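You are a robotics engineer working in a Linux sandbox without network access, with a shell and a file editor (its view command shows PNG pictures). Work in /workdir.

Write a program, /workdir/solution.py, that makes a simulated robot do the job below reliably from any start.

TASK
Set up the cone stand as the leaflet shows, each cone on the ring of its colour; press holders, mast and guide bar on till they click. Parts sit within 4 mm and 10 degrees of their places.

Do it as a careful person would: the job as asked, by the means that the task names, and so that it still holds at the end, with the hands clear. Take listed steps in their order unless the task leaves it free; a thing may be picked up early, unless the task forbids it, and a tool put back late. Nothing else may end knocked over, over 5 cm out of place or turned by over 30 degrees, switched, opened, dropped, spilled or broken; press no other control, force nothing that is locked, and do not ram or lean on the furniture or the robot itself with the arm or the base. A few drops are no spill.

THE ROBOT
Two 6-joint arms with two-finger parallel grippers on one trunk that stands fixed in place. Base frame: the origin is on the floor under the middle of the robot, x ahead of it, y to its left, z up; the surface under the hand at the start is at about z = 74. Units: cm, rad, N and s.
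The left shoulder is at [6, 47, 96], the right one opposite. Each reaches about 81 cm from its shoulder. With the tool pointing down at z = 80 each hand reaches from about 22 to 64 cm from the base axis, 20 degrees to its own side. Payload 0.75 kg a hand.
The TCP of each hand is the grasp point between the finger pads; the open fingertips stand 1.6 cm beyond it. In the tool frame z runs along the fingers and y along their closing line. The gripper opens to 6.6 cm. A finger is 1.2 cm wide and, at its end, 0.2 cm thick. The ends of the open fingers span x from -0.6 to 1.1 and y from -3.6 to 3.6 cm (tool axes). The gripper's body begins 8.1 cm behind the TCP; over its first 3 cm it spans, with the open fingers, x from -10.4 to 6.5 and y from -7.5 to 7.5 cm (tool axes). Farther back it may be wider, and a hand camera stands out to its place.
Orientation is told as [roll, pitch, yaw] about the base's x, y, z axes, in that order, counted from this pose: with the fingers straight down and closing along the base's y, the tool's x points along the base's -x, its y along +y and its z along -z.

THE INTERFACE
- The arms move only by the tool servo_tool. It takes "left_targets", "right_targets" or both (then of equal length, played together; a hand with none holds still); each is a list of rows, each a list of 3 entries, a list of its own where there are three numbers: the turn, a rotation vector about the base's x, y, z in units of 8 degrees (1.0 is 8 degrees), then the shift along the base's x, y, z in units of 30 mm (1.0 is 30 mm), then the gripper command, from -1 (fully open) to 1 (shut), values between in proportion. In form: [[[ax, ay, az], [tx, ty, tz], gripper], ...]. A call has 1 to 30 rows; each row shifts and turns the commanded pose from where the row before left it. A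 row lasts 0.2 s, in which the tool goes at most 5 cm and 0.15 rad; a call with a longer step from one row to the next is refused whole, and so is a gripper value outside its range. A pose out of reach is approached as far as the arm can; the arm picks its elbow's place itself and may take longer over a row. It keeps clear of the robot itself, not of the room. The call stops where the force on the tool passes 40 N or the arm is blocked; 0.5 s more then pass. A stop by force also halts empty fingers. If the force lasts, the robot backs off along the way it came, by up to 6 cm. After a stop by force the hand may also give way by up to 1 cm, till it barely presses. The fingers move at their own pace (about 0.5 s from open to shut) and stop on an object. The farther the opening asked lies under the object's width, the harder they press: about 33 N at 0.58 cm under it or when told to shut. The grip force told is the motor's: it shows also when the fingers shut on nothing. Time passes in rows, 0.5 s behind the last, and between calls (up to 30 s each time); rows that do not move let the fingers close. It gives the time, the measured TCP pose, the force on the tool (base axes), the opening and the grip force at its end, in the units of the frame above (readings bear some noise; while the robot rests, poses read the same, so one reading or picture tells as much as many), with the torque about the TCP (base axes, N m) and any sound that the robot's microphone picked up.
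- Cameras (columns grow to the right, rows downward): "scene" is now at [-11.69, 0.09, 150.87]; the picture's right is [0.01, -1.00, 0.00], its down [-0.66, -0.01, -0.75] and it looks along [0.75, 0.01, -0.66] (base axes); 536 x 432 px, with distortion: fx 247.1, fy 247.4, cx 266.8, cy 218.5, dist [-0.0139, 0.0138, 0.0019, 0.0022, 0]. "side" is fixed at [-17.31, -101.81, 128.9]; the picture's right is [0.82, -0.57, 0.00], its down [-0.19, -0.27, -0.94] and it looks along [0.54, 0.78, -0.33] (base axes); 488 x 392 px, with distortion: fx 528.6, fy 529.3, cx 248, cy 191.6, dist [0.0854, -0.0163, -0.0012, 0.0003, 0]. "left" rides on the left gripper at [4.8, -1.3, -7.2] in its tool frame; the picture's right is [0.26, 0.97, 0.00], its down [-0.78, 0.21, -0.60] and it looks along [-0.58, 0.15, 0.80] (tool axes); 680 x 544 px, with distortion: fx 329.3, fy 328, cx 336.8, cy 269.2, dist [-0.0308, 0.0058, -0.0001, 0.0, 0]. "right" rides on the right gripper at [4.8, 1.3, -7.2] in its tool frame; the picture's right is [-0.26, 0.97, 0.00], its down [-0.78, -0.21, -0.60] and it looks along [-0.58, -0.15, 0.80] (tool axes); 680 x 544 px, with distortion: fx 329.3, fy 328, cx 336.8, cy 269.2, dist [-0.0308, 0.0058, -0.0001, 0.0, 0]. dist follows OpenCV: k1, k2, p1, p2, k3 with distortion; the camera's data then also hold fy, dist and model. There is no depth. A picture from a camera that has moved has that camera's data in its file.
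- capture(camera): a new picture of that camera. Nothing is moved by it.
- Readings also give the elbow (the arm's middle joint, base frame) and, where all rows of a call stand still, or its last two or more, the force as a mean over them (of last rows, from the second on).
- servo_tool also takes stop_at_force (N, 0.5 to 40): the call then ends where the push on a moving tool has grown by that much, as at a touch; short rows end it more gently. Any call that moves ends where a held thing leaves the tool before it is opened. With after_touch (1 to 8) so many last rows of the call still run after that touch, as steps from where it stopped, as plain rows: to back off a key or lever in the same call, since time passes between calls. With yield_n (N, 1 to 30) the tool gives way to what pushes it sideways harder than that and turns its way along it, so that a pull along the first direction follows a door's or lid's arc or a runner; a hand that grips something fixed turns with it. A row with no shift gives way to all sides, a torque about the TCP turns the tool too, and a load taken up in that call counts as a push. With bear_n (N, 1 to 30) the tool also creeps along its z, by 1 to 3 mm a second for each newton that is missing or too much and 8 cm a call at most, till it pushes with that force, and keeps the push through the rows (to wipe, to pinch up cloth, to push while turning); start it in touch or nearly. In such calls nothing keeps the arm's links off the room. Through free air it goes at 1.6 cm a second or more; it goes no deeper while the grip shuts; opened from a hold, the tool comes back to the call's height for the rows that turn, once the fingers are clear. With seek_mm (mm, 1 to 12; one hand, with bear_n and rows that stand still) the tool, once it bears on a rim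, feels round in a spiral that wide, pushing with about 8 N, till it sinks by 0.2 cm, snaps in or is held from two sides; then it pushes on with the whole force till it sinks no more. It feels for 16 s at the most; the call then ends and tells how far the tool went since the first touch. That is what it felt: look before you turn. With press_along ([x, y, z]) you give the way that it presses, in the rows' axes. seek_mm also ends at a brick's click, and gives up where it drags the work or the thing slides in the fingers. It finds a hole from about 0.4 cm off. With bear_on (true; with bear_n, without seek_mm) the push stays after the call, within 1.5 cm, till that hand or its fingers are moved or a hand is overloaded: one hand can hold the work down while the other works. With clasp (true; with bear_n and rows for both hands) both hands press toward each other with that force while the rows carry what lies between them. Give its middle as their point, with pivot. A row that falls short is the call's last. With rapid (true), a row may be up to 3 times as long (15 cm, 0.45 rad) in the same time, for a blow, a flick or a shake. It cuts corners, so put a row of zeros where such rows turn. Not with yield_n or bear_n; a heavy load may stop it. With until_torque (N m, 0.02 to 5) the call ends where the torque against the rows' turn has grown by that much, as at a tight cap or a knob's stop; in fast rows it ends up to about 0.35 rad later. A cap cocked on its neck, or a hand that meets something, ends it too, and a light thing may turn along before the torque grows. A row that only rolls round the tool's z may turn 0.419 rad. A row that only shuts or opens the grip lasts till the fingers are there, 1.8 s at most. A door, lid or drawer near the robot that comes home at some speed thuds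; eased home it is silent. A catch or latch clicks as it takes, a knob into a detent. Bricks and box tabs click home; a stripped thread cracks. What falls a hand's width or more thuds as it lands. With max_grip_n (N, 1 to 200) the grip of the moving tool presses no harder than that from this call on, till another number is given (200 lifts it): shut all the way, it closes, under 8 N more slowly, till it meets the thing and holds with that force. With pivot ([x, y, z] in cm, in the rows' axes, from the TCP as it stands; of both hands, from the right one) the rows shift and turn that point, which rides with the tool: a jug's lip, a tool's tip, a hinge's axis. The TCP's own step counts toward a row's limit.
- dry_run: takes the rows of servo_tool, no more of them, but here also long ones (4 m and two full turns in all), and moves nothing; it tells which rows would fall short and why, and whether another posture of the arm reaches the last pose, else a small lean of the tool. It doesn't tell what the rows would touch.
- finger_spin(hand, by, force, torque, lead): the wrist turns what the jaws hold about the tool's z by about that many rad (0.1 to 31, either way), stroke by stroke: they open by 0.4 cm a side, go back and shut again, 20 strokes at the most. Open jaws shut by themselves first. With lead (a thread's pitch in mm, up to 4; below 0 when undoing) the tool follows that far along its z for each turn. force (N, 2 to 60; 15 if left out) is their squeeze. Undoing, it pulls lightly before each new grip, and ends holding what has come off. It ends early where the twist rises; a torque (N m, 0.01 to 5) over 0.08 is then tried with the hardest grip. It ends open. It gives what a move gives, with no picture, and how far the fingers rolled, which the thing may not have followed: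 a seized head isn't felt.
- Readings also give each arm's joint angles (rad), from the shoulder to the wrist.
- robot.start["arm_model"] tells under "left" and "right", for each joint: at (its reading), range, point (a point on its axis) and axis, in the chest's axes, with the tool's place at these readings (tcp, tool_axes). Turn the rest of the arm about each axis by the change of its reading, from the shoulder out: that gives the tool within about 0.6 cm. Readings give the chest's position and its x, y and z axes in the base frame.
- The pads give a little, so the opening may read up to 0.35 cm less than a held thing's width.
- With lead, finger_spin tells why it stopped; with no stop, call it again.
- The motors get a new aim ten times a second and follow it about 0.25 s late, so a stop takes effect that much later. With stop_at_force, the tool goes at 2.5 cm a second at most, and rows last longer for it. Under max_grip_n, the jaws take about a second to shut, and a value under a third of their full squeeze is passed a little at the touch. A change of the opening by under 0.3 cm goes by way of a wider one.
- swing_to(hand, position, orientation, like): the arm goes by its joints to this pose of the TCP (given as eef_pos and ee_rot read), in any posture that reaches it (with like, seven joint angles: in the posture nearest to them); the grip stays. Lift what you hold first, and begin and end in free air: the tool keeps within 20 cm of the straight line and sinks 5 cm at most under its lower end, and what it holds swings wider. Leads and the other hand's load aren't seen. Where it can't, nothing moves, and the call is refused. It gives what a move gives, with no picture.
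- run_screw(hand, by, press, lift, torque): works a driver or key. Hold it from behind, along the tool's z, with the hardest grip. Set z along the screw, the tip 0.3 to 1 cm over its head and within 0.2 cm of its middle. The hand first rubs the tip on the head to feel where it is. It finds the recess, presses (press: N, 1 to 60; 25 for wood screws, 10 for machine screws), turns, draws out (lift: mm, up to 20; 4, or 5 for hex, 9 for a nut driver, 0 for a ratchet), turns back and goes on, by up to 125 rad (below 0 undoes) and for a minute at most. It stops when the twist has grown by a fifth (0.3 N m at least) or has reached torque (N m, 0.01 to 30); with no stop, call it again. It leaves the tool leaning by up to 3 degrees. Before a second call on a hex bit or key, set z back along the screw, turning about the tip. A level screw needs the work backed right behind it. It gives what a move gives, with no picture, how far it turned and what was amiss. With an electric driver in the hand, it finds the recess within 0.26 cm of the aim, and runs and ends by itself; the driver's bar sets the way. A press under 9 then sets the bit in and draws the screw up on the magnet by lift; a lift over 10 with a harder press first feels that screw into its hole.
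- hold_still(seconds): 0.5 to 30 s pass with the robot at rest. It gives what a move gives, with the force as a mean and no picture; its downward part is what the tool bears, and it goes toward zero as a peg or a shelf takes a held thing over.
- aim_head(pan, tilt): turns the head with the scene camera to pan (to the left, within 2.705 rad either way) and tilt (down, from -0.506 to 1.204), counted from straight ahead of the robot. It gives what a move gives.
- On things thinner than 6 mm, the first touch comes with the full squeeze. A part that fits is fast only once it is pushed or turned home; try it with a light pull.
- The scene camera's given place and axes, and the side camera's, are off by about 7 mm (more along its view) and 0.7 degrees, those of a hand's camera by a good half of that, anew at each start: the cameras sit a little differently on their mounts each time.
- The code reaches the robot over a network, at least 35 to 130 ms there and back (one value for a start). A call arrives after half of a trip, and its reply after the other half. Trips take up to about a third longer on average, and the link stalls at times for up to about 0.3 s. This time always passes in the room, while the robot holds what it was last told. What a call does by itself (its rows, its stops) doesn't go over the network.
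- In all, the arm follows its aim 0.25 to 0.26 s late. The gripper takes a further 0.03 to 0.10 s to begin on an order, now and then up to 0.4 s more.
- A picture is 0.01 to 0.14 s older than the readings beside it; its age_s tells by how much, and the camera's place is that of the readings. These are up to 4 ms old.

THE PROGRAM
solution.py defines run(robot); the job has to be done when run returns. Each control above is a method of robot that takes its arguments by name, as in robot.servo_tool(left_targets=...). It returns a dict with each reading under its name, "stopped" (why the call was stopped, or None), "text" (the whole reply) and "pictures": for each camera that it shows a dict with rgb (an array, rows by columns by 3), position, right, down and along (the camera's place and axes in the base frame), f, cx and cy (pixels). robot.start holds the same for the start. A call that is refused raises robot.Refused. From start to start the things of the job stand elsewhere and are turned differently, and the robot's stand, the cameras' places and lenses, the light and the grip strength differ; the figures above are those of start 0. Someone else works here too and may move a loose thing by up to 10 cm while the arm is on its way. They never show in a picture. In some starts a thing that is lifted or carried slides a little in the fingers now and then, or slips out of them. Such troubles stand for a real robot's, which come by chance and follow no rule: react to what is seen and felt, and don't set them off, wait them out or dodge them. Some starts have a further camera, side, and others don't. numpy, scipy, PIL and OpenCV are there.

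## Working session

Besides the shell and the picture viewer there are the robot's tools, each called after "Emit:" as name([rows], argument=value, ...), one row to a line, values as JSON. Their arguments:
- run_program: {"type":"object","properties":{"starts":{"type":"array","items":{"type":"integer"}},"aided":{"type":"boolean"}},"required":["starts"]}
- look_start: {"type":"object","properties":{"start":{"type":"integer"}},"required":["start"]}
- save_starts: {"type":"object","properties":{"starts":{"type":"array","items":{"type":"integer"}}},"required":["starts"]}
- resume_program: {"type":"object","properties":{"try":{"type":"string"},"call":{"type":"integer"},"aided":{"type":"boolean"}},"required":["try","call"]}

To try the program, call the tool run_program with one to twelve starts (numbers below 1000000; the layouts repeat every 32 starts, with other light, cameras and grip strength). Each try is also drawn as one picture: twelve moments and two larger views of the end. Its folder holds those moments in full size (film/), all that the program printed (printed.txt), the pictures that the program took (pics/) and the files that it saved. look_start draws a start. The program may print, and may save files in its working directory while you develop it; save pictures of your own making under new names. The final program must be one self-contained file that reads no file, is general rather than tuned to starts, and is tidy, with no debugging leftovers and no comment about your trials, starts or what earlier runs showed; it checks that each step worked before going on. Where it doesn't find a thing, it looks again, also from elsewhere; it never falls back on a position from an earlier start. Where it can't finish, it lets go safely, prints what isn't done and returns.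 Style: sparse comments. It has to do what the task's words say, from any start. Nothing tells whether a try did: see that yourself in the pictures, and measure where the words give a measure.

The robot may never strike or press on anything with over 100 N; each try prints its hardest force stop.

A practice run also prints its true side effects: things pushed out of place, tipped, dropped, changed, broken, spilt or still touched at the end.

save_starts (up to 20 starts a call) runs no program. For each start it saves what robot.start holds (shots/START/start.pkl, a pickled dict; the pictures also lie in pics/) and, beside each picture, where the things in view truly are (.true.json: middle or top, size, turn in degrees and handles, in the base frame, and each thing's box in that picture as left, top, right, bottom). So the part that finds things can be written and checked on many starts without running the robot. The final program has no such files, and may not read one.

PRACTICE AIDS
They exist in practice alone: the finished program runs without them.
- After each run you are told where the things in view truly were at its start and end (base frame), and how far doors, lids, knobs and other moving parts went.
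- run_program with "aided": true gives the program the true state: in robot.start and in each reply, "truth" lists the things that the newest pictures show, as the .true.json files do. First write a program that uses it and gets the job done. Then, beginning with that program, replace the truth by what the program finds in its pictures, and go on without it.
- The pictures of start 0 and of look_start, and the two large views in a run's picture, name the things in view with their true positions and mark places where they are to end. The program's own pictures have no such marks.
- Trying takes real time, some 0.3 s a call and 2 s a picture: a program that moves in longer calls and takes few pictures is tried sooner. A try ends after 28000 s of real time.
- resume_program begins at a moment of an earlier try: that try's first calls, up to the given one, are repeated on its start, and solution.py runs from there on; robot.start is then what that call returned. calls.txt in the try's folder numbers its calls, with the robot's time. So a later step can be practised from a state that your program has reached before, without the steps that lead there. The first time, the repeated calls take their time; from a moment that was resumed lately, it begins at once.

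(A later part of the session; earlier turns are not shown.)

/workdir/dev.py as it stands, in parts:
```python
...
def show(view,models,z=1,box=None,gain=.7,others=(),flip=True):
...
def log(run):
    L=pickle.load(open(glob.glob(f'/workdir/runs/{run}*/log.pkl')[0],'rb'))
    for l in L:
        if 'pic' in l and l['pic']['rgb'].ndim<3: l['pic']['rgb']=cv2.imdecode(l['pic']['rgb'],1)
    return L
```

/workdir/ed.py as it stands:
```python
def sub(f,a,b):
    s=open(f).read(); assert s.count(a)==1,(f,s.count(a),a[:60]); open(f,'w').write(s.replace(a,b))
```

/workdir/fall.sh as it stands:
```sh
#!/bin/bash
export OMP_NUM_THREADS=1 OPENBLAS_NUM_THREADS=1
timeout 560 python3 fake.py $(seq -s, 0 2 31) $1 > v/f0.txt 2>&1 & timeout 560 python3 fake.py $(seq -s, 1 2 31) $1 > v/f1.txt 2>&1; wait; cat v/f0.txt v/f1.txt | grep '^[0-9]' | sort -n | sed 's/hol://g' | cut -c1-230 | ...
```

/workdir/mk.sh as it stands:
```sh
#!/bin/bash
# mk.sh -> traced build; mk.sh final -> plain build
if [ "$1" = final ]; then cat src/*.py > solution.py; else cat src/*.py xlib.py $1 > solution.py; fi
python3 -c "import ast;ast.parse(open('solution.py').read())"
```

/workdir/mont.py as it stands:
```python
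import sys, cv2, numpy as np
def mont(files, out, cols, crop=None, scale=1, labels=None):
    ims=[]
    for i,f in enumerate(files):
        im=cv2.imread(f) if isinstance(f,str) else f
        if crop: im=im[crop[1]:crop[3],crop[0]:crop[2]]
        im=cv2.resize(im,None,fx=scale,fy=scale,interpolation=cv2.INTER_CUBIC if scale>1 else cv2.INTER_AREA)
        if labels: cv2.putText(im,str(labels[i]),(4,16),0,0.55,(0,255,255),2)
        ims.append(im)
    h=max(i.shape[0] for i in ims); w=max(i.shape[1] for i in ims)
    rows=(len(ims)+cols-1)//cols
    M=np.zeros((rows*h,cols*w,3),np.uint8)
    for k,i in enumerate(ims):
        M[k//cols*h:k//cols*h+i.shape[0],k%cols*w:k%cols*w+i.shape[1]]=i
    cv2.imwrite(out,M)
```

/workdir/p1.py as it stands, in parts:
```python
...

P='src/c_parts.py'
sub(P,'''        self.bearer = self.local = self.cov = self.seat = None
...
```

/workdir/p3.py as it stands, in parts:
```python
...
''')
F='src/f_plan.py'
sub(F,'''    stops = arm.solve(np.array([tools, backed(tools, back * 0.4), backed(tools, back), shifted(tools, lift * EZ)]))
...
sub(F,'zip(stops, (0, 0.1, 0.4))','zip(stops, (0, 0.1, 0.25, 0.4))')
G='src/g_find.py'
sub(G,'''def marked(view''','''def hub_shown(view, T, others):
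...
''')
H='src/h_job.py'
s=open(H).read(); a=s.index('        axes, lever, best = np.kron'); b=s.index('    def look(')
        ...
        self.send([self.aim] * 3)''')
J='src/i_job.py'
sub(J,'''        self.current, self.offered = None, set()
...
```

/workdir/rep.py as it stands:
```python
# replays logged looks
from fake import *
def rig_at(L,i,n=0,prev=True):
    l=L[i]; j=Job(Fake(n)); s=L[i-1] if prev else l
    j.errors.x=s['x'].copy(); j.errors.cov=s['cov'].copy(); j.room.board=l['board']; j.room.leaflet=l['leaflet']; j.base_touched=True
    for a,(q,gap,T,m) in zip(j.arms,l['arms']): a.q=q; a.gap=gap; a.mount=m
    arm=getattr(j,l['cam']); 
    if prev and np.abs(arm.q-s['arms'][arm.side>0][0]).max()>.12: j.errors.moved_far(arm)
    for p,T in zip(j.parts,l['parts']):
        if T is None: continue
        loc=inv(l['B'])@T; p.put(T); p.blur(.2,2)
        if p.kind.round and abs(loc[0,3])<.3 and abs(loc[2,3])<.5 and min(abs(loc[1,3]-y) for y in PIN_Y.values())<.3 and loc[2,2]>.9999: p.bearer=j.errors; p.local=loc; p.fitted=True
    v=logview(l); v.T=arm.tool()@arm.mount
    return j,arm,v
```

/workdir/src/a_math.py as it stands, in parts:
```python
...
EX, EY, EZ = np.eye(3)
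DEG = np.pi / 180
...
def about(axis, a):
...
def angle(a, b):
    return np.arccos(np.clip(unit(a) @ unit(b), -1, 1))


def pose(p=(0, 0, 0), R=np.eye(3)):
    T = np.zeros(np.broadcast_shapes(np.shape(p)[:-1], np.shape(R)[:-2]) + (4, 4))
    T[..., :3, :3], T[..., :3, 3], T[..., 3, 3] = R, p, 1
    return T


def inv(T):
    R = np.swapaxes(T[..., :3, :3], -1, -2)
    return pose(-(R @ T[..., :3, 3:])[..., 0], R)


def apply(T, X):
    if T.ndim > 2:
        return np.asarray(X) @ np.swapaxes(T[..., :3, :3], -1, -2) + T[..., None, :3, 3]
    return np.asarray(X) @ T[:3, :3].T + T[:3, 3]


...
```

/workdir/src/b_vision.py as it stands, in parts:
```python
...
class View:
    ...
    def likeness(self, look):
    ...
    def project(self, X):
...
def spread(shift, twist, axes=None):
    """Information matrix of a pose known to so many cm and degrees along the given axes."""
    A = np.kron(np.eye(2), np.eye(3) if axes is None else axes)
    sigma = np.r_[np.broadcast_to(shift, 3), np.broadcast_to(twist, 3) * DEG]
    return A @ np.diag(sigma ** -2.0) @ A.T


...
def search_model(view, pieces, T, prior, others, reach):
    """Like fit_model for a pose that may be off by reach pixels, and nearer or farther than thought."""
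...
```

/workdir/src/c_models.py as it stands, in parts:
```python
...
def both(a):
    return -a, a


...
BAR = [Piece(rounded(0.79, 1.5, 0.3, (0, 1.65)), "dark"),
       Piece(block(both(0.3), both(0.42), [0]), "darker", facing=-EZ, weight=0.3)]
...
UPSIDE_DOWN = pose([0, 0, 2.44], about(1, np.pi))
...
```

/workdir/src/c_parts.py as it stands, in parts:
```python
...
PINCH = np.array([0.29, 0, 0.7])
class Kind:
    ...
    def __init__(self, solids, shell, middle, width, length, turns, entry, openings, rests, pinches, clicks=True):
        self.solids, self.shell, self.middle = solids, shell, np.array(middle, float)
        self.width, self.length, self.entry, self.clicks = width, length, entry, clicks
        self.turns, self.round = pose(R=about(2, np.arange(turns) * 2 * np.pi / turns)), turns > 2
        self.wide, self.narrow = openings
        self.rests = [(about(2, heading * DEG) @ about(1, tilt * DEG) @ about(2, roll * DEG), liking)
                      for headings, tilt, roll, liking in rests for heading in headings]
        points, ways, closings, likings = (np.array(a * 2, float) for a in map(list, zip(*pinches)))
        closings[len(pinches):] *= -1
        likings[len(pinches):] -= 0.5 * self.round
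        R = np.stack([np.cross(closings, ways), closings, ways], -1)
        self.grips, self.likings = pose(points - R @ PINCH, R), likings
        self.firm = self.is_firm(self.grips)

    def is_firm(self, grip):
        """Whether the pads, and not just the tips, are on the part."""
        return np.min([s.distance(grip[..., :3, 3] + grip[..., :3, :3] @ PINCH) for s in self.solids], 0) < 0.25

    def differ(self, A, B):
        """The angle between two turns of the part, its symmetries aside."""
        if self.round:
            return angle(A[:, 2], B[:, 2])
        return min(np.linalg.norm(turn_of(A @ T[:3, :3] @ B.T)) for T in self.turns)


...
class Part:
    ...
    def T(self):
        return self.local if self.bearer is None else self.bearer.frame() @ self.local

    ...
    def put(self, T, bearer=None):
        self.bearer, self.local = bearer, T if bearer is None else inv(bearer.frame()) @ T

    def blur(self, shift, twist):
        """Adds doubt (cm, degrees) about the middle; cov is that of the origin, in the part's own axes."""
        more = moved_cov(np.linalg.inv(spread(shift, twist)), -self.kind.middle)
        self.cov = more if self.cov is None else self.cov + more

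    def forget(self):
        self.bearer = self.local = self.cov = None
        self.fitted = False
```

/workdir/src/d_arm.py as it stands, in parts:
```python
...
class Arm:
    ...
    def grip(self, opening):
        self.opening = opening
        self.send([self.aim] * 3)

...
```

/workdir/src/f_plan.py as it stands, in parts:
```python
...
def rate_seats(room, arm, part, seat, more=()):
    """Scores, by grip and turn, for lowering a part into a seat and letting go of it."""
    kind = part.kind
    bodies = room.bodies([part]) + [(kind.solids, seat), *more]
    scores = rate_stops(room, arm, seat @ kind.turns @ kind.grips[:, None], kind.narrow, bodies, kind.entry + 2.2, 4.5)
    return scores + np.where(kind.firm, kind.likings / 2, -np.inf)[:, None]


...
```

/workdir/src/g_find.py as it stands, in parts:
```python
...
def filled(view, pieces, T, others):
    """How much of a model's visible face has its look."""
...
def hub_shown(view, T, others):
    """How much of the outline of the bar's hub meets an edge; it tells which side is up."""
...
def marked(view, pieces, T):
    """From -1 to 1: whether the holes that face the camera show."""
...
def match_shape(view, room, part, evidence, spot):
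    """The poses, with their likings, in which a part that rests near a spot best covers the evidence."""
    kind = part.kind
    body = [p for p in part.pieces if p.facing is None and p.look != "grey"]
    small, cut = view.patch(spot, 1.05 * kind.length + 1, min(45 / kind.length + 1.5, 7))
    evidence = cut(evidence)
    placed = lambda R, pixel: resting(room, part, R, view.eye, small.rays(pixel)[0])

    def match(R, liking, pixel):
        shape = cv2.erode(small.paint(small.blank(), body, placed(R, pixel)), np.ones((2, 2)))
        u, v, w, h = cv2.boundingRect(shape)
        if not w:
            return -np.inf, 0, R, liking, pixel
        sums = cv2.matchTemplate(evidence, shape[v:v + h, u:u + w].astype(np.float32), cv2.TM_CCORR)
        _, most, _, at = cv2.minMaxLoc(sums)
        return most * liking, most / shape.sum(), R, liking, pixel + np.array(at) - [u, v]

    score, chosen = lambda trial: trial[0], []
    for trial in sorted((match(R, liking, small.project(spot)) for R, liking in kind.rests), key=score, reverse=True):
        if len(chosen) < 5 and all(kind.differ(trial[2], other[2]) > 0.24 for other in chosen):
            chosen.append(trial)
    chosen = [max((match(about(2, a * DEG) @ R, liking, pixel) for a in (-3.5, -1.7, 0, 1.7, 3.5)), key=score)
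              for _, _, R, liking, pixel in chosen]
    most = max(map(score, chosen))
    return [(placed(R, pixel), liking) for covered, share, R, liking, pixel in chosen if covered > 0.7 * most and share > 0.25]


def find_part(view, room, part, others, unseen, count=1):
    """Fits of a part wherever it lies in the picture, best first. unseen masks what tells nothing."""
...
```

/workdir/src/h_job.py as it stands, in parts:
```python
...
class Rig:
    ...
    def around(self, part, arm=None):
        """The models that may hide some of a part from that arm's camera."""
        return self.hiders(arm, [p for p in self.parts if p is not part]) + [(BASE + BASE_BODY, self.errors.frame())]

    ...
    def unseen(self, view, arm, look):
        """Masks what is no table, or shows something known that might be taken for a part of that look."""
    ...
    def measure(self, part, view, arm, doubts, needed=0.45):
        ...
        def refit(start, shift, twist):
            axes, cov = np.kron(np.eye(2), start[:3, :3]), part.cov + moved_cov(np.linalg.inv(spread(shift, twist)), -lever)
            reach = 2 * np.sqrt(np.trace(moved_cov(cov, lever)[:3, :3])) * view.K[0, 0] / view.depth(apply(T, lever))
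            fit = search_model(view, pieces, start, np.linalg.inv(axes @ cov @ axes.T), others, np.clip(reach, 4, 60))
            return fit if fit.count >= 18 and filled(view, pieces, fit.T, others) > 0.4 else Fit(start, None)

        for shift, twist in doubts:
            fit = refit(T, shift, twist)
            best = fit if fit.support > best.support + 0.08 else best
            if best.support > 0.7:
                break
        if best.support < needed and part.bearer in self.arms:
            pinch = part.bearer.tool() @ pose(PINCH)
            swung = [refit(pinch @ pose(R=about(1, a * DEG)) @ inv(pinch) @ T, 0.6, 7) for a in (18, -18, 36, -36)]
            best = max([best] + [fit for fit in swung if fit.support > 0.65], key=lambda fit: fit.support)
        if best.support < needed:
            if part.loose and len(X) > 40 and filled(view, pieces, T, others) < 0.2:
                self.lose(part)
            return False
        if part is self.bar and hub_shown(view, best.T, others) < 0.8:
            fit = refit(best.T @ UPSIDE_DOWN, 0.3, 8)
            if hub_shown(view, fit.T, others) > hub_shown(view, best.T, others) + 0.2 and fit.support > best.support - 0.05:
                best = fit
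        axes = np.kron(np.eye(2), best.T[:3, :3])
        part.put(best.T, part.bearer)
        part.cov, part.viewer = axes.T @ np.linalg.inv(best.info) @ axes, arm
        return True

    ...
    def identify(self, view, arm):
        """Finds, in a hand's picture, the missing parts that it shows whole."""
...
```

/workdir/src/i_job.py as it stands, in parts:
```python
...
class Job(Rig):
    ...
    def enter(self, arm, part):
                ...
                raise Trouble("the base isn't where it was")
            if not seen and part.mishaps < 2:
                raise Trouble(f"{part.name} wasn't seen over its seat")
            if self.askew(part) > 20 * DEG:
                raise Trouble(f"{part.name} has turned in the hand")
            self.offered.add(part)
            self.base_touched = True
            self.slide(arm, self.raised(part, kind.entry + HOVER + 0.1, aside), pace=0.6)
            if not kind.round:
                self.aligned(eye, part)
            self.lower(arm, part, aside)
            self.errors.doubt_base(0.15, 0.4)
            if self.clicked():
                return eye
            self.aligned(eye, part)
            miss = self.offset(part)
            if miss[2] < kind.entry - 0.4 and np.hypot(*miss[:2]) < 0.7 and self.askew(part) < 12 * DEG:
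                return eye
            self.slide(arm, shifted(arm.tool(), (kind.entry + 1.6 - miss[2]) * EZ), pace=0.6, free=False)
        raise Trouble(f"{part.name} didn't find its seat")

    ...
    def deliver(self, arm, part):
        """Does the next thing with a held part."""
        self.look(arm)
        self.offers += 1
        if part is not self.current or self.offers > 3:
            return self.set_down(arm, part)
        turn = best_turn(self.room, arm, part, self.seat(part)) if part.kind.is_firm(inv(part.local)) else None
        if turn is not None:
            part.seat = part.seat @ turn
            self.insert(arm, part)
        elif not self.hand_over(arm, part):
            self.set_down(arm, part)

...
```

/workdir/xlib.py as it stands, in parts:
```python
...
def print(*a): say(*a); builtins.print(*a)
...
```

View /workdir/v/a.png

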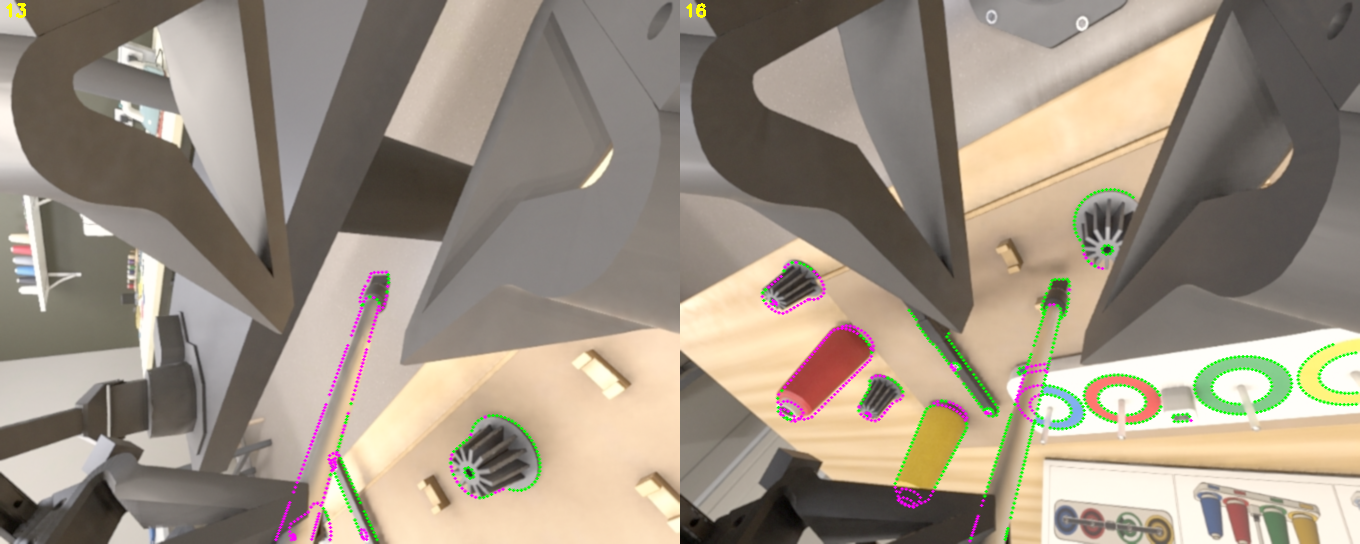

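```bash
cd /workdir && sed -n 88,137p src/c_models.py && cat > t1.py <<'E'
from rep import *
L=log('023_start14')
j,arm,v=rig_at(L,6,14,False); p=j.bar; others=j.around(p,arm); un=j.unseen(v,arm,'dark')
fits=find_part(v,j.room,p,others,un,1)
for f in fits: print(f.support,f.count,apply(f.T,[0,0,.85]),hub_shown(v,f.T,others),filled(v,BAR,f.T,others))
f=fits[0]
for d in (7.2,-7.2,9.6,-9.6):
    g=search_model(v,BAR,f.T@pose([0,d,0]),spread(.5,5),others,10); print(d,g.support,g.count,apply(g.T,[0,0,.85]),hub_shown(v,g.T,others),filled(v,BAR,g.T,others))
a=show(v,[(BAR,f.T)]); e=(v.likeness('dark')*(un==0)*200+un*50).astype(np.uint8); cv2.imwrite('v/a.png',np.hstack([a,cv2.cvtColor(e[::-1,::-1].copy(),cv2.COLOR_GRAY2BGR)]))
E
python3 t1.py 2>&1 | tail
```

```text
     Piece(lathe((0.8, FOOT_LENGTH), (0.8, 3.45), (0.6, 3.7)), "dark"),
     Piece(block(both(0.25), both(0.375), (MAST_LENGTH - TIP_LENGTH, MAST_LENGTH)), look, weight=0.5)]
    + [Piece(lathe((0.5, z), (0.5, z + 4.1), n=24), look, weight=0.5) for z in 3.7 + 4.1 * np.arange(5)]
    for look in ("steel", "mirror"))

# The bar's frame lies at the mouth of its socket, with y along it.
BAR = [Piece(rounded(0.79, 1.5, 0.3, (0, 1.65)), "dark"),
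       Piece(block(both(0.3), both(0.42), [0]), "darker", facing=-EZ, weight=0.3)]
BAR += [Piece(rounded(0.65, 3.3, 0.4, (0.885, 1.55)) + y * EY, "dark") for y in (-9.7, -3.9, 3.9, 9.7)]
BAR += [Piece(ring(0.48, z, y, 24), "lighter", "dark", facing)
        for y in PIN_Y.values() for z, facing in ((1.62, EZ), (0.85, -EZ))]
UPSIDE_DOWN = pose([0, 0, 2.44], about(1, np.pi))


def cone_model(colour):
    return [Piece(lathe((2.63, 0.81), (2.79, 1.1), (1.94, 9.6), (1.68, 9.9), n=48), colour),
            Piece(lathe((2.345, 0), (2.255, 0.81)), "grey", weight=0.7),
            Piece(lathe((1.14, 9.9), (1.05, 10.6)), "grey", weight=0.7),
            Piece(ring(0.83, 10.6), "darker", facing=EZ),
            Piece(ring(2.045), "darker", facing=-EZ, weight=0.5)]


def finger_model(gap):
    """The pieces that the hand camera is aligned by, and those that hide things from it."""
    tip = block((-0.198, 0.782), (0, 0.204), [1.59])
    root = np.array([[-2.58, 0.653, -5], [1.606, 1.972, -2.5], [1.606, 0.41, -2.5]])
    seam = (0.96 * root + 0.04 * root.mean(0))[:, None] + 0.1 * np.r_[np.eye(3), -np.eye(3)]
    whole = np.r_[tip, block((-3.0, 2.3), (0.75, 3.0), [-6]), block((-1.7, 1.606), [1.972], [-2.5])]
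    heel = np.r_[block((-3.0, 3.1), (0.65, 2.8), (-5.1, -7.5)), block([2.0], (0.5, 2.65), [-3.9])]
    edges, cover = [], []
    for side in (1, -1):
        place = lambda X: (X.reshape(-1, 3) + [0, gap / 2, 0]) * [1, side, 1]
        edges += [Piece(place(np.r_[tip, root]), "black"), Piece(place(seam), "black", edges=False)]
        cover += [Piece(place(whole), "any"), Piece(place(heel), "any")]
    return edges, cover


def find_mount(view, tool, gap):
    """The hand camera's true pose in the tool frame, from the outline of the fingers."""
    view.T = inv(tool) @ view.read
    edges, _ = finger_model(gap)
    prior = spread((0.25, 0.25, 0.6), 0.3, view.T[:3, :3])
    best = Fit(np.eye(4), prior)
    for along in (0, -0.6, 0.6, -1.2, 1.2, -1.8, 1.8):
        T = best_shift(view, edges, pose(along * view.T[:3, 2]), (), 36)
        fit = fit_model(view, edges, T, prior, reaches=(16, 10, 6, 3, 2, 2), centre=np.eye(4))
        best = max(best, fit, key=lambda f: f.support)
        if best.support > 0.9:
            break
    return inv(best.T) @ view.T, best.support
0.6951871657754011 130 [37.29  7.39 76.02] 0.7058823529411765 0.94869995
7.2 0.49333333333333335 74 [37.24 14.44 76.11] nan 0.6844093
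-7.2 0.6192893401015228 122 [37.31  0.   76.04] 0.4782608695652174 0.75421214
9.6 0.44755244755244755 64 [37.28 16.24 75.79] nan 0.62575066
-9.6 0.6021505376344086 112 [37.32 -2.53 75.91] 0.48148148148148145 0.7278886
```

```bash
cd /workdir && sed -n 1,22p runs/023_start14/trace.txt | cut -c1-120; cat > t1.py <<'E'
from rep import *
import dev
L=log('023_start14')
_fm=fit_model
def fm(view,pieces,T,*a):
    f=_fm(view,pieces,T,*a)
    if pieces is BAR: print('  cand',apply(T,[0,0,.85]),round(np.degrees(angle(T[:3,2],EZ))),'->',apply(f.T,[0,0,.85]),round(f.support,2),f.count,round(filled(view,BAR,f.T,a[1]),2),round(hub_shown(view,f.T,a[1]),2),round(marked(view,BAR,f.T),2))
    return f
dev.fit_model=fm
j,arm,v=rig_at(L,int(sys.argv[1]),14,False); p=j.bar
j.identify(v,arm); print(p.known and apply(p.T,[0,0,.85]))
un=j.unseen(v,arm,'dark')
a=show(v,[(BAR,p.T)] if p.known else []); e=(v.likeness('dark')*(un==0)*200+un*50).astype(np.uint8); cv2.imwrite('v/a.png',np.hstack([a,cv2.cvtColor(e[::-1,::-1].copy(),cv2.COLOR_GRAY2BGR)]))
E
python3 t1.py 6 2>&1 | tail -20
```

```text
[0 t0 r0] find_base 
  look 0 scene
  look 1 left base True 1.45 7.1  0.2s
      new hol true [55.8, 25.1, 77.4] tilt 0/1 err [-0.72 -0.84  0.13]
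      new hol true [35.7, -20.6, 76.8] tilt 22/26 err [ 0.59 -0.01  0.56]
      new red true [40.6, -12.4, 80.6] tilt 0/0 err [ 0.04 -1.05 -0.04]
      new mas true [47.5, 5.6, 76.6] tilt 90/90 err [-0.32 -1.18 -0.34]
  look 2 left base True 0.86 1.8 mas+0.87 0.3s
  look 3 right base True 0.86 1.4 red+0.91 mas+0.90 0.3s
      new yel true [55.9, -14.7, 80.6] tilt 0/0 err [-0.6  -0.56  0.07]
      new gre true [52.8, 39.8, 79.3] tilt 0/2 err [-0.51 -1.8   0.49]
      new blu true [43.6, 27.1, 80.6] tilt 0/0 err [-0.33 -0.53  0.04]
  look 4 right base True 0.13 0.1 yel+0.83 blu+1.00 mas+0.87 0.3s
[13 t36 r37] search 
  look 5 scene
  look 6 right base True 0.05 0.1 red+1.00 mas+0.89 0.3s
      new gui true [37.7, 6.5, 76.1] tilt 0/3 err [-0.43  6.75  0.09]
  look 7 right base None 0.0 0.0 hol+0.80 yel+0.86 red+0.85 0.4s
      new hol true [47.3, -28.0, 76.1] tilt 0/0 err [-0.58 -0.49  0.01]
  look 8 right base True 0.08 0.1 yel+0.76 red+0.97 0.5s
      new hol true [37.7, 38.4, 76.8] tilt 21/16 err [-0.43 -1.51  0.5 ]
    choose_grip the mast: 1.41 left pinch [ 0.   0.  11.5] z [-0. -1. -0.] toolz [ 0.01 -0.   -1.  ]
  cand [37.17 13.34 76.15] 0 -> [37.27 13.25 76.19] 0.57 87 0.76 0.07 0.0
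  cand [37.25 13.08 76.1 ] 180 -> [37.25 13.3  76.88] 0.51 82 0.75 0.18 0.49
[37.27 13.25 76.19]
```

View /workdir/v/a.png

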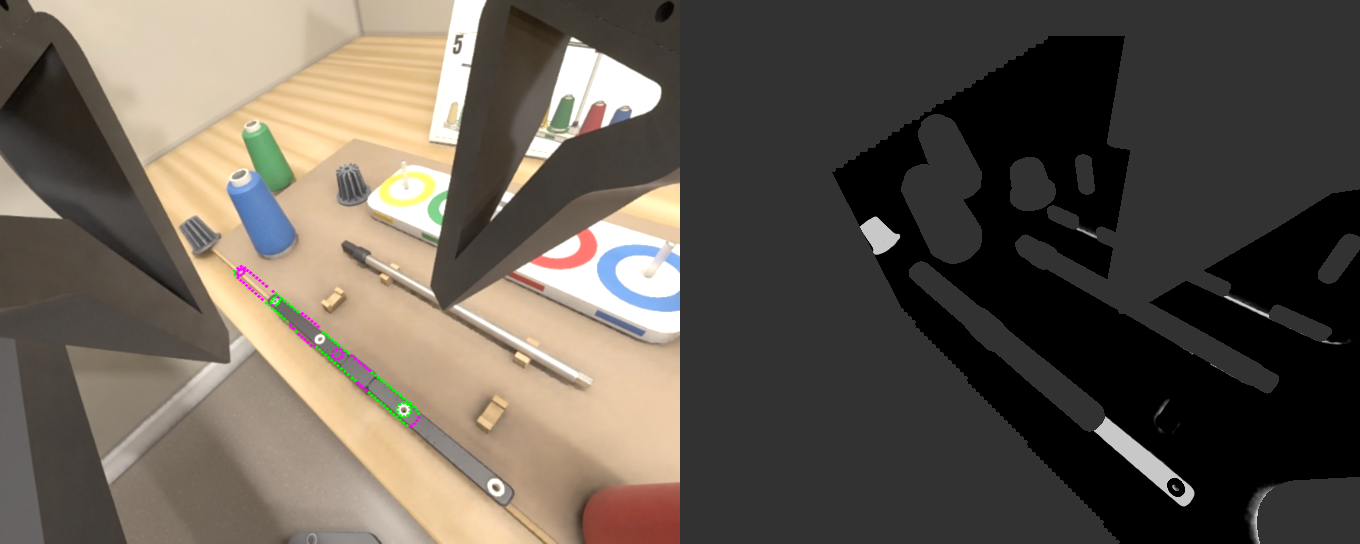

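```bash
cd /workdir && cat > p4.py <<'E'
from ed import sub
sub('src/g_find.py','''    chosen = [max((match(about(2, a * DEG) @ R, liking, pixel) for a in (-3.5, -1.7, 0, 1.7, 3.5)), key=score)
''','''    if not kind.round:
        places = lambda R, pixel: small.project(apply(placed(R, pixel), kind.shell[3:17:2, :3]))
        chosen = [max((match(R, liking, place) for place in places(R, pixel)), key=score) for _, _, R, liking, pixel in chosen]
    chosen = [max((match(about(2, a * DEG) @ R, liking, pixel) for a in (-3.5, -1.7, 0, 1.7, 3.5)), key=score)
''')
sub('src/c_models.py','''UPSIDE_DOWN = pose([0, 0, 2.44], about(1, np.pi))
''','''BAR_MISTAKES = [pose([0, 0, 2.44], about(1, np.pi))] + [pose(y * EY) for y in both(12 - 4.8)]
''')
sub('src/h_job.py','''            swung = [refit(pinch @ pose(R=about(1, a * DEG)) @ inv(pinch) @ T, 0.6, 7) for a in (18, -18, 36, -36)]
            best = max([best] + [fit for fit in swung if fit.support > 0.65], key=lambda fit: fit.support)
''','''            for swing in (8, -8, 17, -17, 27, -27, 38, -38):
                fit = refit(pinch @ pose(R=about(1, swing * DEG)) @ inv(pinch) @ T, 0.6, 6)
                best = fit if fit.support > max(best.support, 0.65) else best
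                if best.support > 0.8:
                    break
''')
sub('src/h_job.py','''        if part is self.bar and hub_shown(view, best.T, others) < 0.8:
            fit = refit(best.T @ UPSIDE_DOWN, 0.3, 8)
            if hub_shown(view, fit.T, others) > hub_shown(view, best.T, others) + 0.2 and fit.support > best.support - 0.05:
                best = fit
''','''        if part is self.bar and hub_shown(view, best.T, others) < 0.8:
            for fit in [refit(best.T @ mistake, 0.3, 8) for mistake in BAR_MISTAKES]:
                if hub_shown(view, fit.T, others) > hub_shown(view, best.T, others) + 0.2 and fit.support > best.support - 0.05:
                    best = fit
''')
sub('src/c_parts.py','''        self.firm = self.is_firm(self.grips)
''','''        self.firm, self.steady = self.is_firm(self.grips), self.is_steady(self.grips)
''')
sub('src/c_parts.py','''    def differ(self, A, B):''','''    def is_steady(self, grip):
        """Whether a firm grip is also so near the axis that the part won't swing when it is pressed on."""
        return self.is_firm(grip) & (np.linalg.norm(grip[..., :2, 3] + grip[..., :2, :3] @ PINCH, axis=-1) < 4.3)

    def differ(self, A, B):''')
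sub('src/f_plan.py',"np.where(kind.firm, kind.likings / 2, -np.inf)[:, None]","np.where(kind.steady, kind.likings / 2, -np.inf)[:, None]")
sub('src/i_job.py',"if part.kind.is_firm(inv(part.local)) else None","if part.kind.is_steady(inv(part.local)) else None")
E
python3 p4.py && python3 t1.py 6 2>&1 | tail -5; cat > rp3.py <<'E'
# forgets the loose mast and bar in each logged look and lets identify find them again
from rep import *
import os
bad=tot=0
for d in sorted(glob.glob('runs/0[12]*/log.pkl')):
    run=d.split('/')[1]
    if int(run[:3])<int(sys.argv[1]) or int(run[:3])>int(sys.argv[2]): continue
    L=log(run); out=[]
    for i,l in enumerate(L[:int(sys.argv[3])]):
        if l['tool'] is None or l.get('board') is None or not l['truth']: continue
        j,arm,v=rig_at(L,i,0,False); j.mast.forget(); j.bar.forget()
        for p in j.cones+j.holders:
            if not p.known: p.put(pose([0,200,0])); p.blur(1,1)
        j.identify(v,arm)
        for p,name,mid in ((j.mast,'mast',12.6),(j.bar,'bar',.85)):
            t=[t for t in l['truth'] if name in t['name']]
            if p.known and (not t or t[0]['centre'][2]<78):
                e=np.linalg.norm(apply(p.T,[0,0,mid])-t[0]['centre']) if t else 99; tilt=abs(np.degrees(angle(p.T[:3,2],EZ))-t[0]['tilt']) if t else 0
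                tot+=1; wrong=e>2.3 or tilt>30; bad+=wrong; out.append(f'{i}{name[0]}'+(f'!({e:.1f},{tilt:.0f})' if wrong else ''))
    print(run,' '.join(out),flush=True)
print(bad,tot)
E
(OMP_NUM_THREADS=1 python3 rp3.py 17 21 24 > v/r0.txt 2>&1 & OMP_NUM_THREADS=1 python3 rp3.py 22 23 22 > v/r1.txt 2>&1; wait; cat v/r0.txt v/r1.txt | tail -30 | cut -c1-200)
```

```text
  cand [37.18  5.46 76.15] 0 -> [37.31  6.11 76.14] 0.98 193 0.9 0.89 0.0
  cand [37.36  7.56 76.1 ] 180 -> [37.45  7.6  75.9 ] 0.7 130 0.95 0.35 -0.64
[37.31  6.11 76.14]
017_start0 6m 6b 21b
019_start0 3m 6m 6b 9b
020_start14 1m!(3.5,6) 6b!(2.7,2) 7b!(2.8,173)
021_start0 
021_start14 4m 6b
3 12
022_start14 4m 6b
022_start15 1m 3m!(2.3,4) 6b
022_start29 3m 7b!(0.7,178)
022_start4 3m 10b
023_start14 4m 6m 6b 8m 8b 20b!(0.7,176)
023_start15 1m 6m 6b
023_start26 1m 3m 7m 7b 17b!(0.9,178)
023_start6 1m 3m 7m 7b
4 27
```

```bash
cd /workdir && cat > t1.py <<'E'
from rep import *
import dev
_fm=fit_model
def fm(view,pieces,T,*a):
    f=_fm(view,pieces,T,*a)
    if pieces is BAR: print('  cand',apply(T,[0,0,.85]),round(np.degrees(angle(T[:3,2],EZ))),'->',apply(f.T,[0,0,.85]),round(f.support,2),f.count,'fill',round(filled(view,BAR,f.T,a[1]),2),'hub',round(hub_shown(view,f.T,a[1]),2),'mark',round(marked(view,BAR,f.T),2))
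    return f
dev.fit_model=fm
for run,i in (('020_start14',7),('022_start29',7),('023_start14',20),('023_start26',17),('020_start14',6)):
    L=log(run); j,arm,v=rig_at(L,i,14,False); p=j.bar; p.forget(); print(run,i,[(t['centre'],t['tilt']) for t in L[i]['truth'] if 'bar' in t['name']])
    j.identify(v,arm); print(p.known and apply(p.T,[0,0,.85]))
E
python3 t1.py 2>&1 | tail -40
```

```text
020_start14 7 [([37.7, 6.5, 76.1], 0)]
  cand [36.98  6.13 76.15] 0 -> [37.2   5.93 76.14] 0.99 165 fill 0.87 hub 0.95 mark 0.0
  cand [37.08  5.93 76.1 ] 180 -> [37.17  5.94 76.9 ] 0.91 160 fill 0.87 hub 0.77 mark -1.0
False
022_start29 7 [([28.9, 8.2, 74.8], 180)]
  cand [28.71  8.47 74.85] 0 -> [28.96  8.53 74.21] 0.86 163 fill 0.93 hub 0.26 mark 0.0
  cand [28.95  8.73 74.8 ] 180 -> [28.94  8.53 74.97] 0.92 180 fill 0.93 hub 1.0 mark 1.0
  cand [28.63  8.01 74.79] 90 -> [28.22  7.76 75.95] 0.61 123 fill 0.86 hub 0.14 mark -1.0
  cand [29.2   8.42 74.79] 90 -> [29.16  8.71 74.83] 0.77 140 fill 0.94 hub 0.5 mark 0.0
[28.94  8.53 74.97]
023_start14 20 [([37.7, 6.5, 76.1], 0)]
  cand [37.34  7.07 76.15] 0 -> [37.48  6.64 75.83] 0.75 200 fill 0.65 hub 0.77 mark 0.0
  cand [37.4   6.55 76.1 ] 180 -> [37.45  6.15 76.68] 0.87 237 fill 0.68 hub 0.83 mark -1.0
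[37.45  6.15 76.68]
023_start26 17 [([30.2, 10.1, 74.9], 0)]
  cand [30.81 10.37 74.8 ] 180 -> [30.59 10.07 75.7 ] 0.88 167 fill 0.83 hub 0.7 mark 1.0
[30.59 10.07 75.7 ]
020_start14 6 [([37.7, 6.5, 76.1], 0)]
  cand [36.99  5.96 76.15] 0 -> [37.2   5.92 76.11] 0.95 169 fill 0.89 hub 1.0 mark 0.0
  cand [37.15  5.61 76.1 ] 180 -> [37.17  5.93 76.87] 0.91 167 fill 0.88 hub 0.84 mark -1.0
[37.2   5.92 76.11]
```

```bash
cd /workdir && ./fall.sh 1 2>&1 | sed -E 's/^([0-9]+ \[[^]]*\] [A-Z]+) .*(mas:.*)/\1 \2/' | cut -c1-170
```

```text
0 [58.   0.5] OK mas:L1.8 HAND [14,65,e0.9] gui:L1.1 HAND [-3x,90,e1.0] | (0.27, 'take right the blue cone arm') sim 533 cpu 15
1 [43.  -9.5] OK mas:R2.5 [14,55,e1.0] gui:R4.5 [0,10,e1.0] | (-0.12, 'insert right the guide bar') sim 476 cpu 28
2 [53.  -4.5] OK mas:R2.6 [14,55,e0.6] gui:R3.1 [-3,40,e0.6] | (0.28, 'take right the guide bar') sim 472 cpu 13
3 [48.   5.5] OK mas:L2.9 [14,70,e1.0] gui:L3.6 [-3,30,e1.0] | (0.25, 'take left the guide bar') sim 425 cpu 14
4 [53.  -4.5] OK mas:R2.6 [14,55,e0.6] gui:L0.4 HAND [3,40,e0.7] | (0.38, 'take left the guide bar') sim 511 cpu 14
5 [48.   0.5] OK mas:R2.7 [17,70,e0.9] gui:L4.1 [3,40,e1.0] | (0.37, 'take right the mast') sim 438 cpu 13
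6 [58.   0.5] OK mas:L1.8 HAND [14,65,e0.9] gui:R0.9 HAND [-3x,90,e1.0] | (0.13, 'take right the guide bar') sim 516 cpu 12
7 [53.   5.5] OK mas:L2.4 HAND [16,55,e1.0] gui:L3.6 [3,40,e0.8] | (0.38, 'take left the mast') sim 454 cpu 14
8 [53.   5.5] OK mas:L2.4 HAND [17,55,e1.0] gui:L3.6 [3,40,e0.8] | (0.04, 'take right the red cone') sim 501 cpu 11
9 [53.  -9.5] OK mas:R2.9 [14,55,e0.9] gui:R3.7 [-3,40,e1.0] | (0.27, 'take right the blue cone arm') sim 428 cpu 11
10 [48.  -9.5] OK mas:R2.8 [14,55,e1.0] gui:R4.3 [0,40,e1.0] | (-0.07, 'insert right the guide bar') sim 440 cpu 16
11 [58.  -4.5] OK mas:R1.9 HAND [17,55,e0.8] gui:L0.7 HAND [3x,90,e0.9] | (0.25, 'take left the guide bar') sim 531 cpu 15
12 [53.  -4.5] OK mas:R2.6 [14,55,e0.6] gui:R3.0 [3,40,e0.6] | (0.28, 'take right the guide bar') sim 455 cpu 12
13 [53.   5.5] OK mas:L2.3 HAND [17,65,e0.9] gui:L3.4 [-3,40,e0.8] | (0.31, 'take left the guide bar') sim 482 cpu 10
14 [58.   5.5] OK mas:L1.8 HAND [17,55,e0.8] gui:L0.9 HAND [3x,90,e1.0] | (0.13, 'take left the guide bar') sim 487 cpu 17
15 [53.   0.5] OK mas:R2.1 HAND [14,55,e0.9] gui:R-9.7 DOWN gui:R1.2 HAND [-3x,90,e1.0] | (-0.21, 'take right the guide bar') sim 533 cpu 21
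16 [53.   0.5] OK mas:R2.0 HAND [16,45,e1.0] gui:L1.2 HAND [-3x,90,e1.0] | (0.3, 'take left the guide bar') sim 511 cpu 11
17 [53.   0.5] OK mas:L2.0 HAND [17,55,e0.9] gui:L-9.0 DOWN gui:L1.4 HAND [-3x,90,e1.0] | (0.16, 'take left the guide bar') sim 519 cpu 16
18 [53.   5.5] OK mas:L2.4 HAND [17,55,e1.0] gui:L3.6 [3,40,e0.8] | (0.38, 'take left the mast') sim 465 cpu 12
19 [53.   5.5] OK mas:L2.3 HAND [16,55,e1.0] gui:L3.6 [3,40,e0.8] | (0.38, 'take left the mast') sim 469 cpu 12
20 [48.   0.5] OK mas:R2.7 [16,70,e0.9] gui:R1.4 [-0,40,e0.4] | (-0.05, 'insert right the guide bar') sim 416 cpu 18
21 [58.   0.5] OK mas:L1.7 HAND [14,65,e0.9] gui:L1.1 HAND [-3x,90,e1.0] | (0.27, 'take right the blue cone arm') sim 547 cpu 12
22 [53.  -4.5] OK mas:R2.6 [14,55,e0.6] gui:R3.4 [-3,40,e0.6] | (0.39, 'take right the mast') sim 439 cpu 11
23 [53.   5.5] OK mas:L2.4 HAND [16,55,e1.0] gui:L3.6 [3,40,e0.8] | (0.38, 'take left the mast') sim 457 cpu 10
24 [53.   5.5] OK mas:L2.4 HAND [17,55,e1.0] gui:L3.6 [3,40,e0.8] | (0.27, 'take left the yellow cone arm') sim 499 cpu 9
25 [53.   0.5] OK mas:L2.0 HAND [17,65,e1.0] gui:L1.2 HAND [-3x,90,e1.0] | (0.3, 'take left the guide bar') sim 499 cpu 11
26 [53.  -4.5] OK mas:R2.6 [14,55,e0.6] gui:R0.3 [-3,40,e0.6] | (-0.21, 'take right the guide bar') sim 429 cpu 11
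27 [53.   5.5] OK mas:L2.4 HAND [16,65,e0.9] gui:L3.6 [3,40,e0.8] | (0.27, 'take left the yellow cone arm') sim 518 cpu 12
28 [53.  10.5] OK mas:L3.0 [14,70,e1.0] gui:L-9.4 DOWN gui:L4.0 [-3,40,e1.0] | (-0.07, 'take left the guide bar') sim 501 cpu 12
29 [53.   5.5] OK mas:L2.4 HAND [17,55,e1.0] gui:R1.2 HAND [3,40,e0.9] | (-0.09, 'take right the red cone') sim 562 cpu 10
30 [53.   5.5] OK mas:L2.4 HAND [16,55,e1.0] gui:L3.6 [3,40,e0.8] | (0.38, 'take left the mast') sim 471 cpu 12
31 [48.   5.5] OK mas:L2.9 [14,70,e1.0] gui:L4.2 [-0,40,e1.0] | (-0.06, 'insert left the guide bar') sim 454 cpu 12
```

```bash
cd /workdir && ./mk.sh
```

```text
(no output)
```

Emit:
run_program(starts=[28,29,8,1,4,17], aided=true)

```text
start 28: the program ran to its end; ended at 726 s after 300 calls; force stops 0; side effects: none; picture: runs/024_start28/film.png
truly, at the start (base frame, cm): overlock cone middle [70.4, -16.3, 76.4], turned 92.0 degrees; overlock cone middle [54.5, 31.4, 80.6], turned 85.0 degrees; overlock cone middle [44.5, -24.1, 79.3], turned -24.0 degrees; overlock cone middle [50.2, 45.7, 79.3], turned -71.0 degrees; cone holder middle [38.5, 33.4, 77.4], turned -104.0 degrees; cone holder middle [61.9, 40.0, 77.4], turned 12.0 degrees; cone holder middle [51.9, -11.3, 77.4], turned 100.0 degrees; cone holder middle [32.8, -7.0, 77.4], turned -5.0 degrees; stand mast middle [42.5, 10.6, 76.6], turned -120.0 degrees; guide bar middle [31.6, 12.8, 74.9], turned -90.0 degrees; cone stand board middle [47.5, 10.5, 75.3], turned -90.0 degrees; stand base middle [53.0, 10.5, 78.3], turned -90.0 degrees
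truly, at the end (base frame, cm): overlock cone middle [52.9, 22.4, 83.1], turned -129.0 degrees; overlock cone middle [52.9, 15.4, 83.1], turned 95.0 degrees; overlock cone middle [53.1, 5.7, 83.1], turned -110.0 degrees; overlock cone middle [53.0, -1.4, 83.1], turned -12.0 degrees; cone holder middle [53.0, 22.5, 79.6], turned -160.0 degrees; cone holder middle [53.0, 15.3, 79.6], turned 24.0 degrees; cone holder middle [53.1, -1.5, 79.6], turned 143.0 degrees; cone holder middle [53.1, 5.7, 79.6], turned 24.0 degrees; stand mast middle [53.0, 10.5, 90.3], turned -92.0 degrees; guide bar middle [53.0, 10.5, 102.8], turned -90.0 degrees
The cone stand is set up.
sim 726 real 865 cpu 62 looks 72 fmax 14

start 29: the program ran to its end; ended at 756 s after 311 calls; force stops 0; side effects: none; picture: runs/024_start29/film.png
truly, at the start (base frame, cm): overlock cone middle [70.7, -21.8, 76.3], turned -105.0 degrees; overlock cone middle [51.3, 34.8, 80.6], turned -81.0 degrees; overlock cone middle [47.8, -34.9, 76.4], turned 43.0 degrees; overlock cone middle [59.9, 45.3, 76.4], turned 90.0 degrees; cone holder middle [32.6, 32.0, 77.4], turned 111.0 degrees; cone holder middle [54.7, 27.2, 77.4], turned -176.0 degrees; cone holder middle [45.4, -16.7, 77.4], turned 79.0 degrees; cone holder middle [33.4, -22.0, 77.4], turned 20.0 degrees; stand mast middle [42.5, 5.6, 76.6], turned -117.0 degrees; guide bar middle [28.9, 8.2, 74.8], turned -85.0 degrees; cone stand board middle [47.5, 5.5, 75.3], turned -90.0 degrees; stand base middle [53.0, 5.5, 78.3], turned -90.0 degrees
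truly, at the end (base frame, cm): overlock cone middle [52.8, 17.4, 83.2], turned 141.0 degrees; overlock cone middle [53.1, 10.2, 83.1], turned -16.0 degrees; overlock cone middle [53.0, 0.8, 83.1], turned 4.0 degrees; overlock cone middle [53.0, -6.6, 83.1], turned 153.0 degrees; cone holder middle [52.9, 10.2, 79.6], turned -45.0 degrees; cone holder middle [53.0, 17.4, 79.7], turned 97.0 degrees; cone holder middle [52.9, -6.6, 79.6], turned -25.0 degrees; cone holder middle [52.9, 0.6, 79.6], turned -75.0 degrees; stand mast middle [52.9, 5.4, 90.3], turned -91.0 degrees; guide bar middle [52.9, 5.4, 102.8], turned 90.0 degrees
Trouble: no free way for the right arm
The cone stand is set up.
sim 756 real 919 cpu 71 looks 77 fmax 12

start 8: the program ran to its end; ended at 882 s after 355 calls; force stops 0; side effects: none; picture: runs/024_start8/film.png
truly, at the start (base frame, cm): overlock cone middle [70.2, -19.4, 76.4], turned 43.0 degrees; overlock cone middle [47.1, 32.4, 80.6], turned -113.0 degrees; overlock cone middle [46.0, -28.5, 79.3], turned 58.0 degrees; overlock cone middle [40.6, 41.0, 79.3], turned -68.0 degrees; cone holder middle [30.3, 27.5, 76.8], turned -26.0 degrees; cone holder middle [31.1, 17.8, 76.9], turned 2.0 degrees; cone holder middle [50.4, -17.4, 77.4], turned -135.0 degrees; cone holder middle [31.1, -15.1, 76.9], turned 144.0 degrees; stand mast middle [42.5, 5.6, 76.6], turned -115.0 degrees; guide bar middle [36.7, 5.5, 76.3], turned -90.0 degrees; cone stand board middle [47.5, 5.5, 75.3], turned -90.0 degrees; stand base middle [53.0, 5.5, 78.3], turned -90.0 degrees
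truly, at the end (base frame, cm): overlock cone middle [52.9, 17.5, 83.1], turned -27.0 degrees; overlock cone middle [53.0, 10.2, 83.1], turned 140.0 degrees; overlock cone middle [53.0, 0.8, 83.1], turned -19.0 degrees; overlock cone middle [52.9, -6.5, 83.1], turned -150.0 degrees; cone holder middle [52.9, 17.5, 79.6], turned 121.0 degrees; cone holder middle [52.9, 10.3, 79.6], turned 136.0 degrees; cone holder middle [52.9, -6.5, 79.6], turned -44.0 degrees; cone holder middle [52.9, 0.7, 79.6], turned 41.0 degrees; stand mast middle [52.9, 5.5, 90.3], turned -88.0 degrees; guide bar middle [52.9, 5.5, 102.8], turned -89.0 degrees
Trouble: the blue cone slipped out of the hand
Trouble: the mast wasn't seen in the other hand
Trouble: the mast wasn't seen in the other hand
Trouble: the guide bar slipped out of the hand
The cone stand is set up.
sim 882 real 1068 cpu 73 looks 89 fmax 13

start 1: the program ran to its end; ended at 759 s after 313 calls; force stops 0; side effects: none; picture: runs/024_start1/film.png
truly, at the start (base frame, cm): overlock cone middle [62.1, -34.6, 76.4], turned 31.0 degrees; overlock cone middle [46.6, 24.7, 79.3], turned 136.0 degrees; overlock cone middle [31.9, -34.9, 80.6], turned -96.0 degrees; overlock cone middle [37.7, 25.0, 79.3], turned -10.0 degrees; cone holder middle [40.7, 11.3, 77.4], turned 179.0 degrees; cone holder middle [28.1, 9.6, 77.4], turned -52.0 degrees; cone holder middle [35.4, -44.7, 76.1], turned -34.0 degrees; cone holder middle [46.7, -43.5, 76.1], turned -85.0 degrees; stand mast middle [32.5, -9.4, 76.6], turned -115.0 degrees; guide bar middle [26.7, -9.5, 76.3], turned -90.0 degrees; cone stand board middle [37.5, -9.5, 75.3], turned -90.0 degrees; stand base middle [43.0, -9.5, 78.3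], turned -90.0 degrees; cone stand leaflet middle [65.8, -2.5, 87.3], turned -91.0 degrees
truly, at the end (base frame, cm): overlock cone middle [43.1, 2.4, 83.1], turned -168.0 degrees; overlock cone middle [43.1, -4.7, 83.1], turned -18.0 degrees; overlock cone middle [43.1, -14.3, 83.2], turned -94.0 degrees; overlock cone middle [42.9, -21.5, 83.2], turned 64.0 degrees; cone holder middle [43.0, 2.5, 79.6], turned -86.0 degrees; cone holder middle [43.0, -4.7, 79.6], turned 49.0 degrees; cone holder middle [43.0, -14.3, 79.7], turned -65.0 degrees; cone holder middle [43.0, -21.5, 79.7], turned -176.0 degrees; stand mast middle [43.0, -9.5, 90.3], turned 91.0 degrees; guide bar middle [43.0, -9.5, 102.8], turned 90.0 degrees
Trouble: the right arm can't reach
The cone stand is set up.
sim 759 real 926 cpu 71 looks 78 fmax 16

start 4: the program ran to its end; ended at 666 s after 281 calls; force stops 0; side effects: none; picture: runs/024_start4/film.png
truly, at the start (base frame, cm): overlock cone middle [33.2, -17.9, 80.6], turned 55.0 degrees; overlock cone middle [54.5, 23.8, 80.6], turned -133.0 degrees; overlock cone middle [46.4, -28.0, 80.6], turned -118.0 degrees; overlock cone middle [72.3, 22.5, 76.4], turned 99.0 degrees; cone holder middle [47.2, 32.3, 76.1], turned 66.0 degrees; cone holder middle [40.3, 22.8, 77.4], turned 134.0 degrees; cone holder middle [61.0, -35.3, 77.4], turned -159.0 degrees; cone holder middle [36.9, -38.2, 76.1], turned 28.0 degrees; stand mast middle [42.5, -4.4, 76.6], turned -117.0 degrees; guide bar middle [31.2, 18.2, 74.9], turned 86.0 degrees; cone stand board middle [47.5, -4.5, 75.3], turned -90.0 degrees; stand base middle [53.0, -4.5, 78.3], turned -90.0 degrees
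truly, at the end (base frame, cm): overlock cone middle [52.9, 7.4, 83.1], turned 30.0 degrees; overlock cone middle [53.0, 0.2, 83.1], turned 139.0 degrees; overlock cone middle [53.1, -9.3, 83.1], turned -11.0 degrees; overlock cone middle [52.9, -16.5, 83.1], turned 83.0 degrees; cone holder middle [53.0, 7.5, 79.6], turned 128.0 degrees; cone holder middle [53.0, 0.3, 79.6], turned -24.0 degrees; cone holder middle [53.0, -16.5, 79.6], turned -130.0 degrees; cone holder middle [53.0, -9.3, 79.6], turned 176.0 degrees; stand mast middle [53.0, -4.5, 90.3], turned 91.0 degrees; guide bar middle [53.0, -4.5, 102.8], turned -90.0 degrees
The cone stand is set up.
sim 666 real 810 cpu 59 looks 71 fmax 13

start 17: the program ran to its end; ended at 777 s after 339 calls; force stops 0; side effects: none; picture: runs/024_start17/film.png
truly, at the start (base frame, cm): overlock cone middle [57.0, -29.3, 80.6], turned -90.0 degrees; overlock cone middle [48.3, 34.5, 79.3], turned -162.0 degrees; overlock cone middle [46.1, -30.3, 80.6], turned -180.0 degrees; overlock cone middle [59.9, 28.3, 80.6], turned 64.0 degrees; cone holder middle [35.0, 24.7, 77.4], turned -2.0 degrees; cone holder middle [37.0, 36.6, 76.1], turned 172.0 degrees; cone holder middle [33.6, -15.8, 77.4], turned 85.0 degrees; cone holder middle [45.1, -23.2, 77.4], turned -77.0 degrees; stand mast middle [42.5, 0.6, 76.6], turned -125.0 degrees; guide bar middle [31.4, 4.3, 75.0], turned 85.0 degrees; cone stand board middle [47.5, 0.5, 75.3], turned -90.0 degrees; stand base middle [53.0, 0.5, 78.3], turned -90.0 degrees
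truly, at the end (base frame, cm): overlock cone middle [52.9, 12.5, 83.1], turned 9.0 degrees; overlock cone middle [52.9, 5.1, 83.1], turned 20.0 degrees; overlock cone middle [52.9, -4.4, 83.2], turned -28.0 degrees; overlock cone middle [52.9, -11.5, 83.1], turned 97.0 degrees; cone holder middle [52.9, 5.3, 79.6], turned 102.0 degrees; cone holder middle [52.9, 12.5, 79.6], turned 63.0 degrees; cone holder middle [52.9, -4.3, 79.7], turned -126.0 degrees; cone holder middle [52.9, -11.5, 79.6], turned 59.0 degrees; stand mast middle [52.9, 0.5, 90.3], turned 89.0 degrees; guide bar middle [52.9, 0.5, 102.8], turned 90.0 degrees
The cone stand is set up.
sim 777 real 963 cpu 69 looks 86 fmax 16
```

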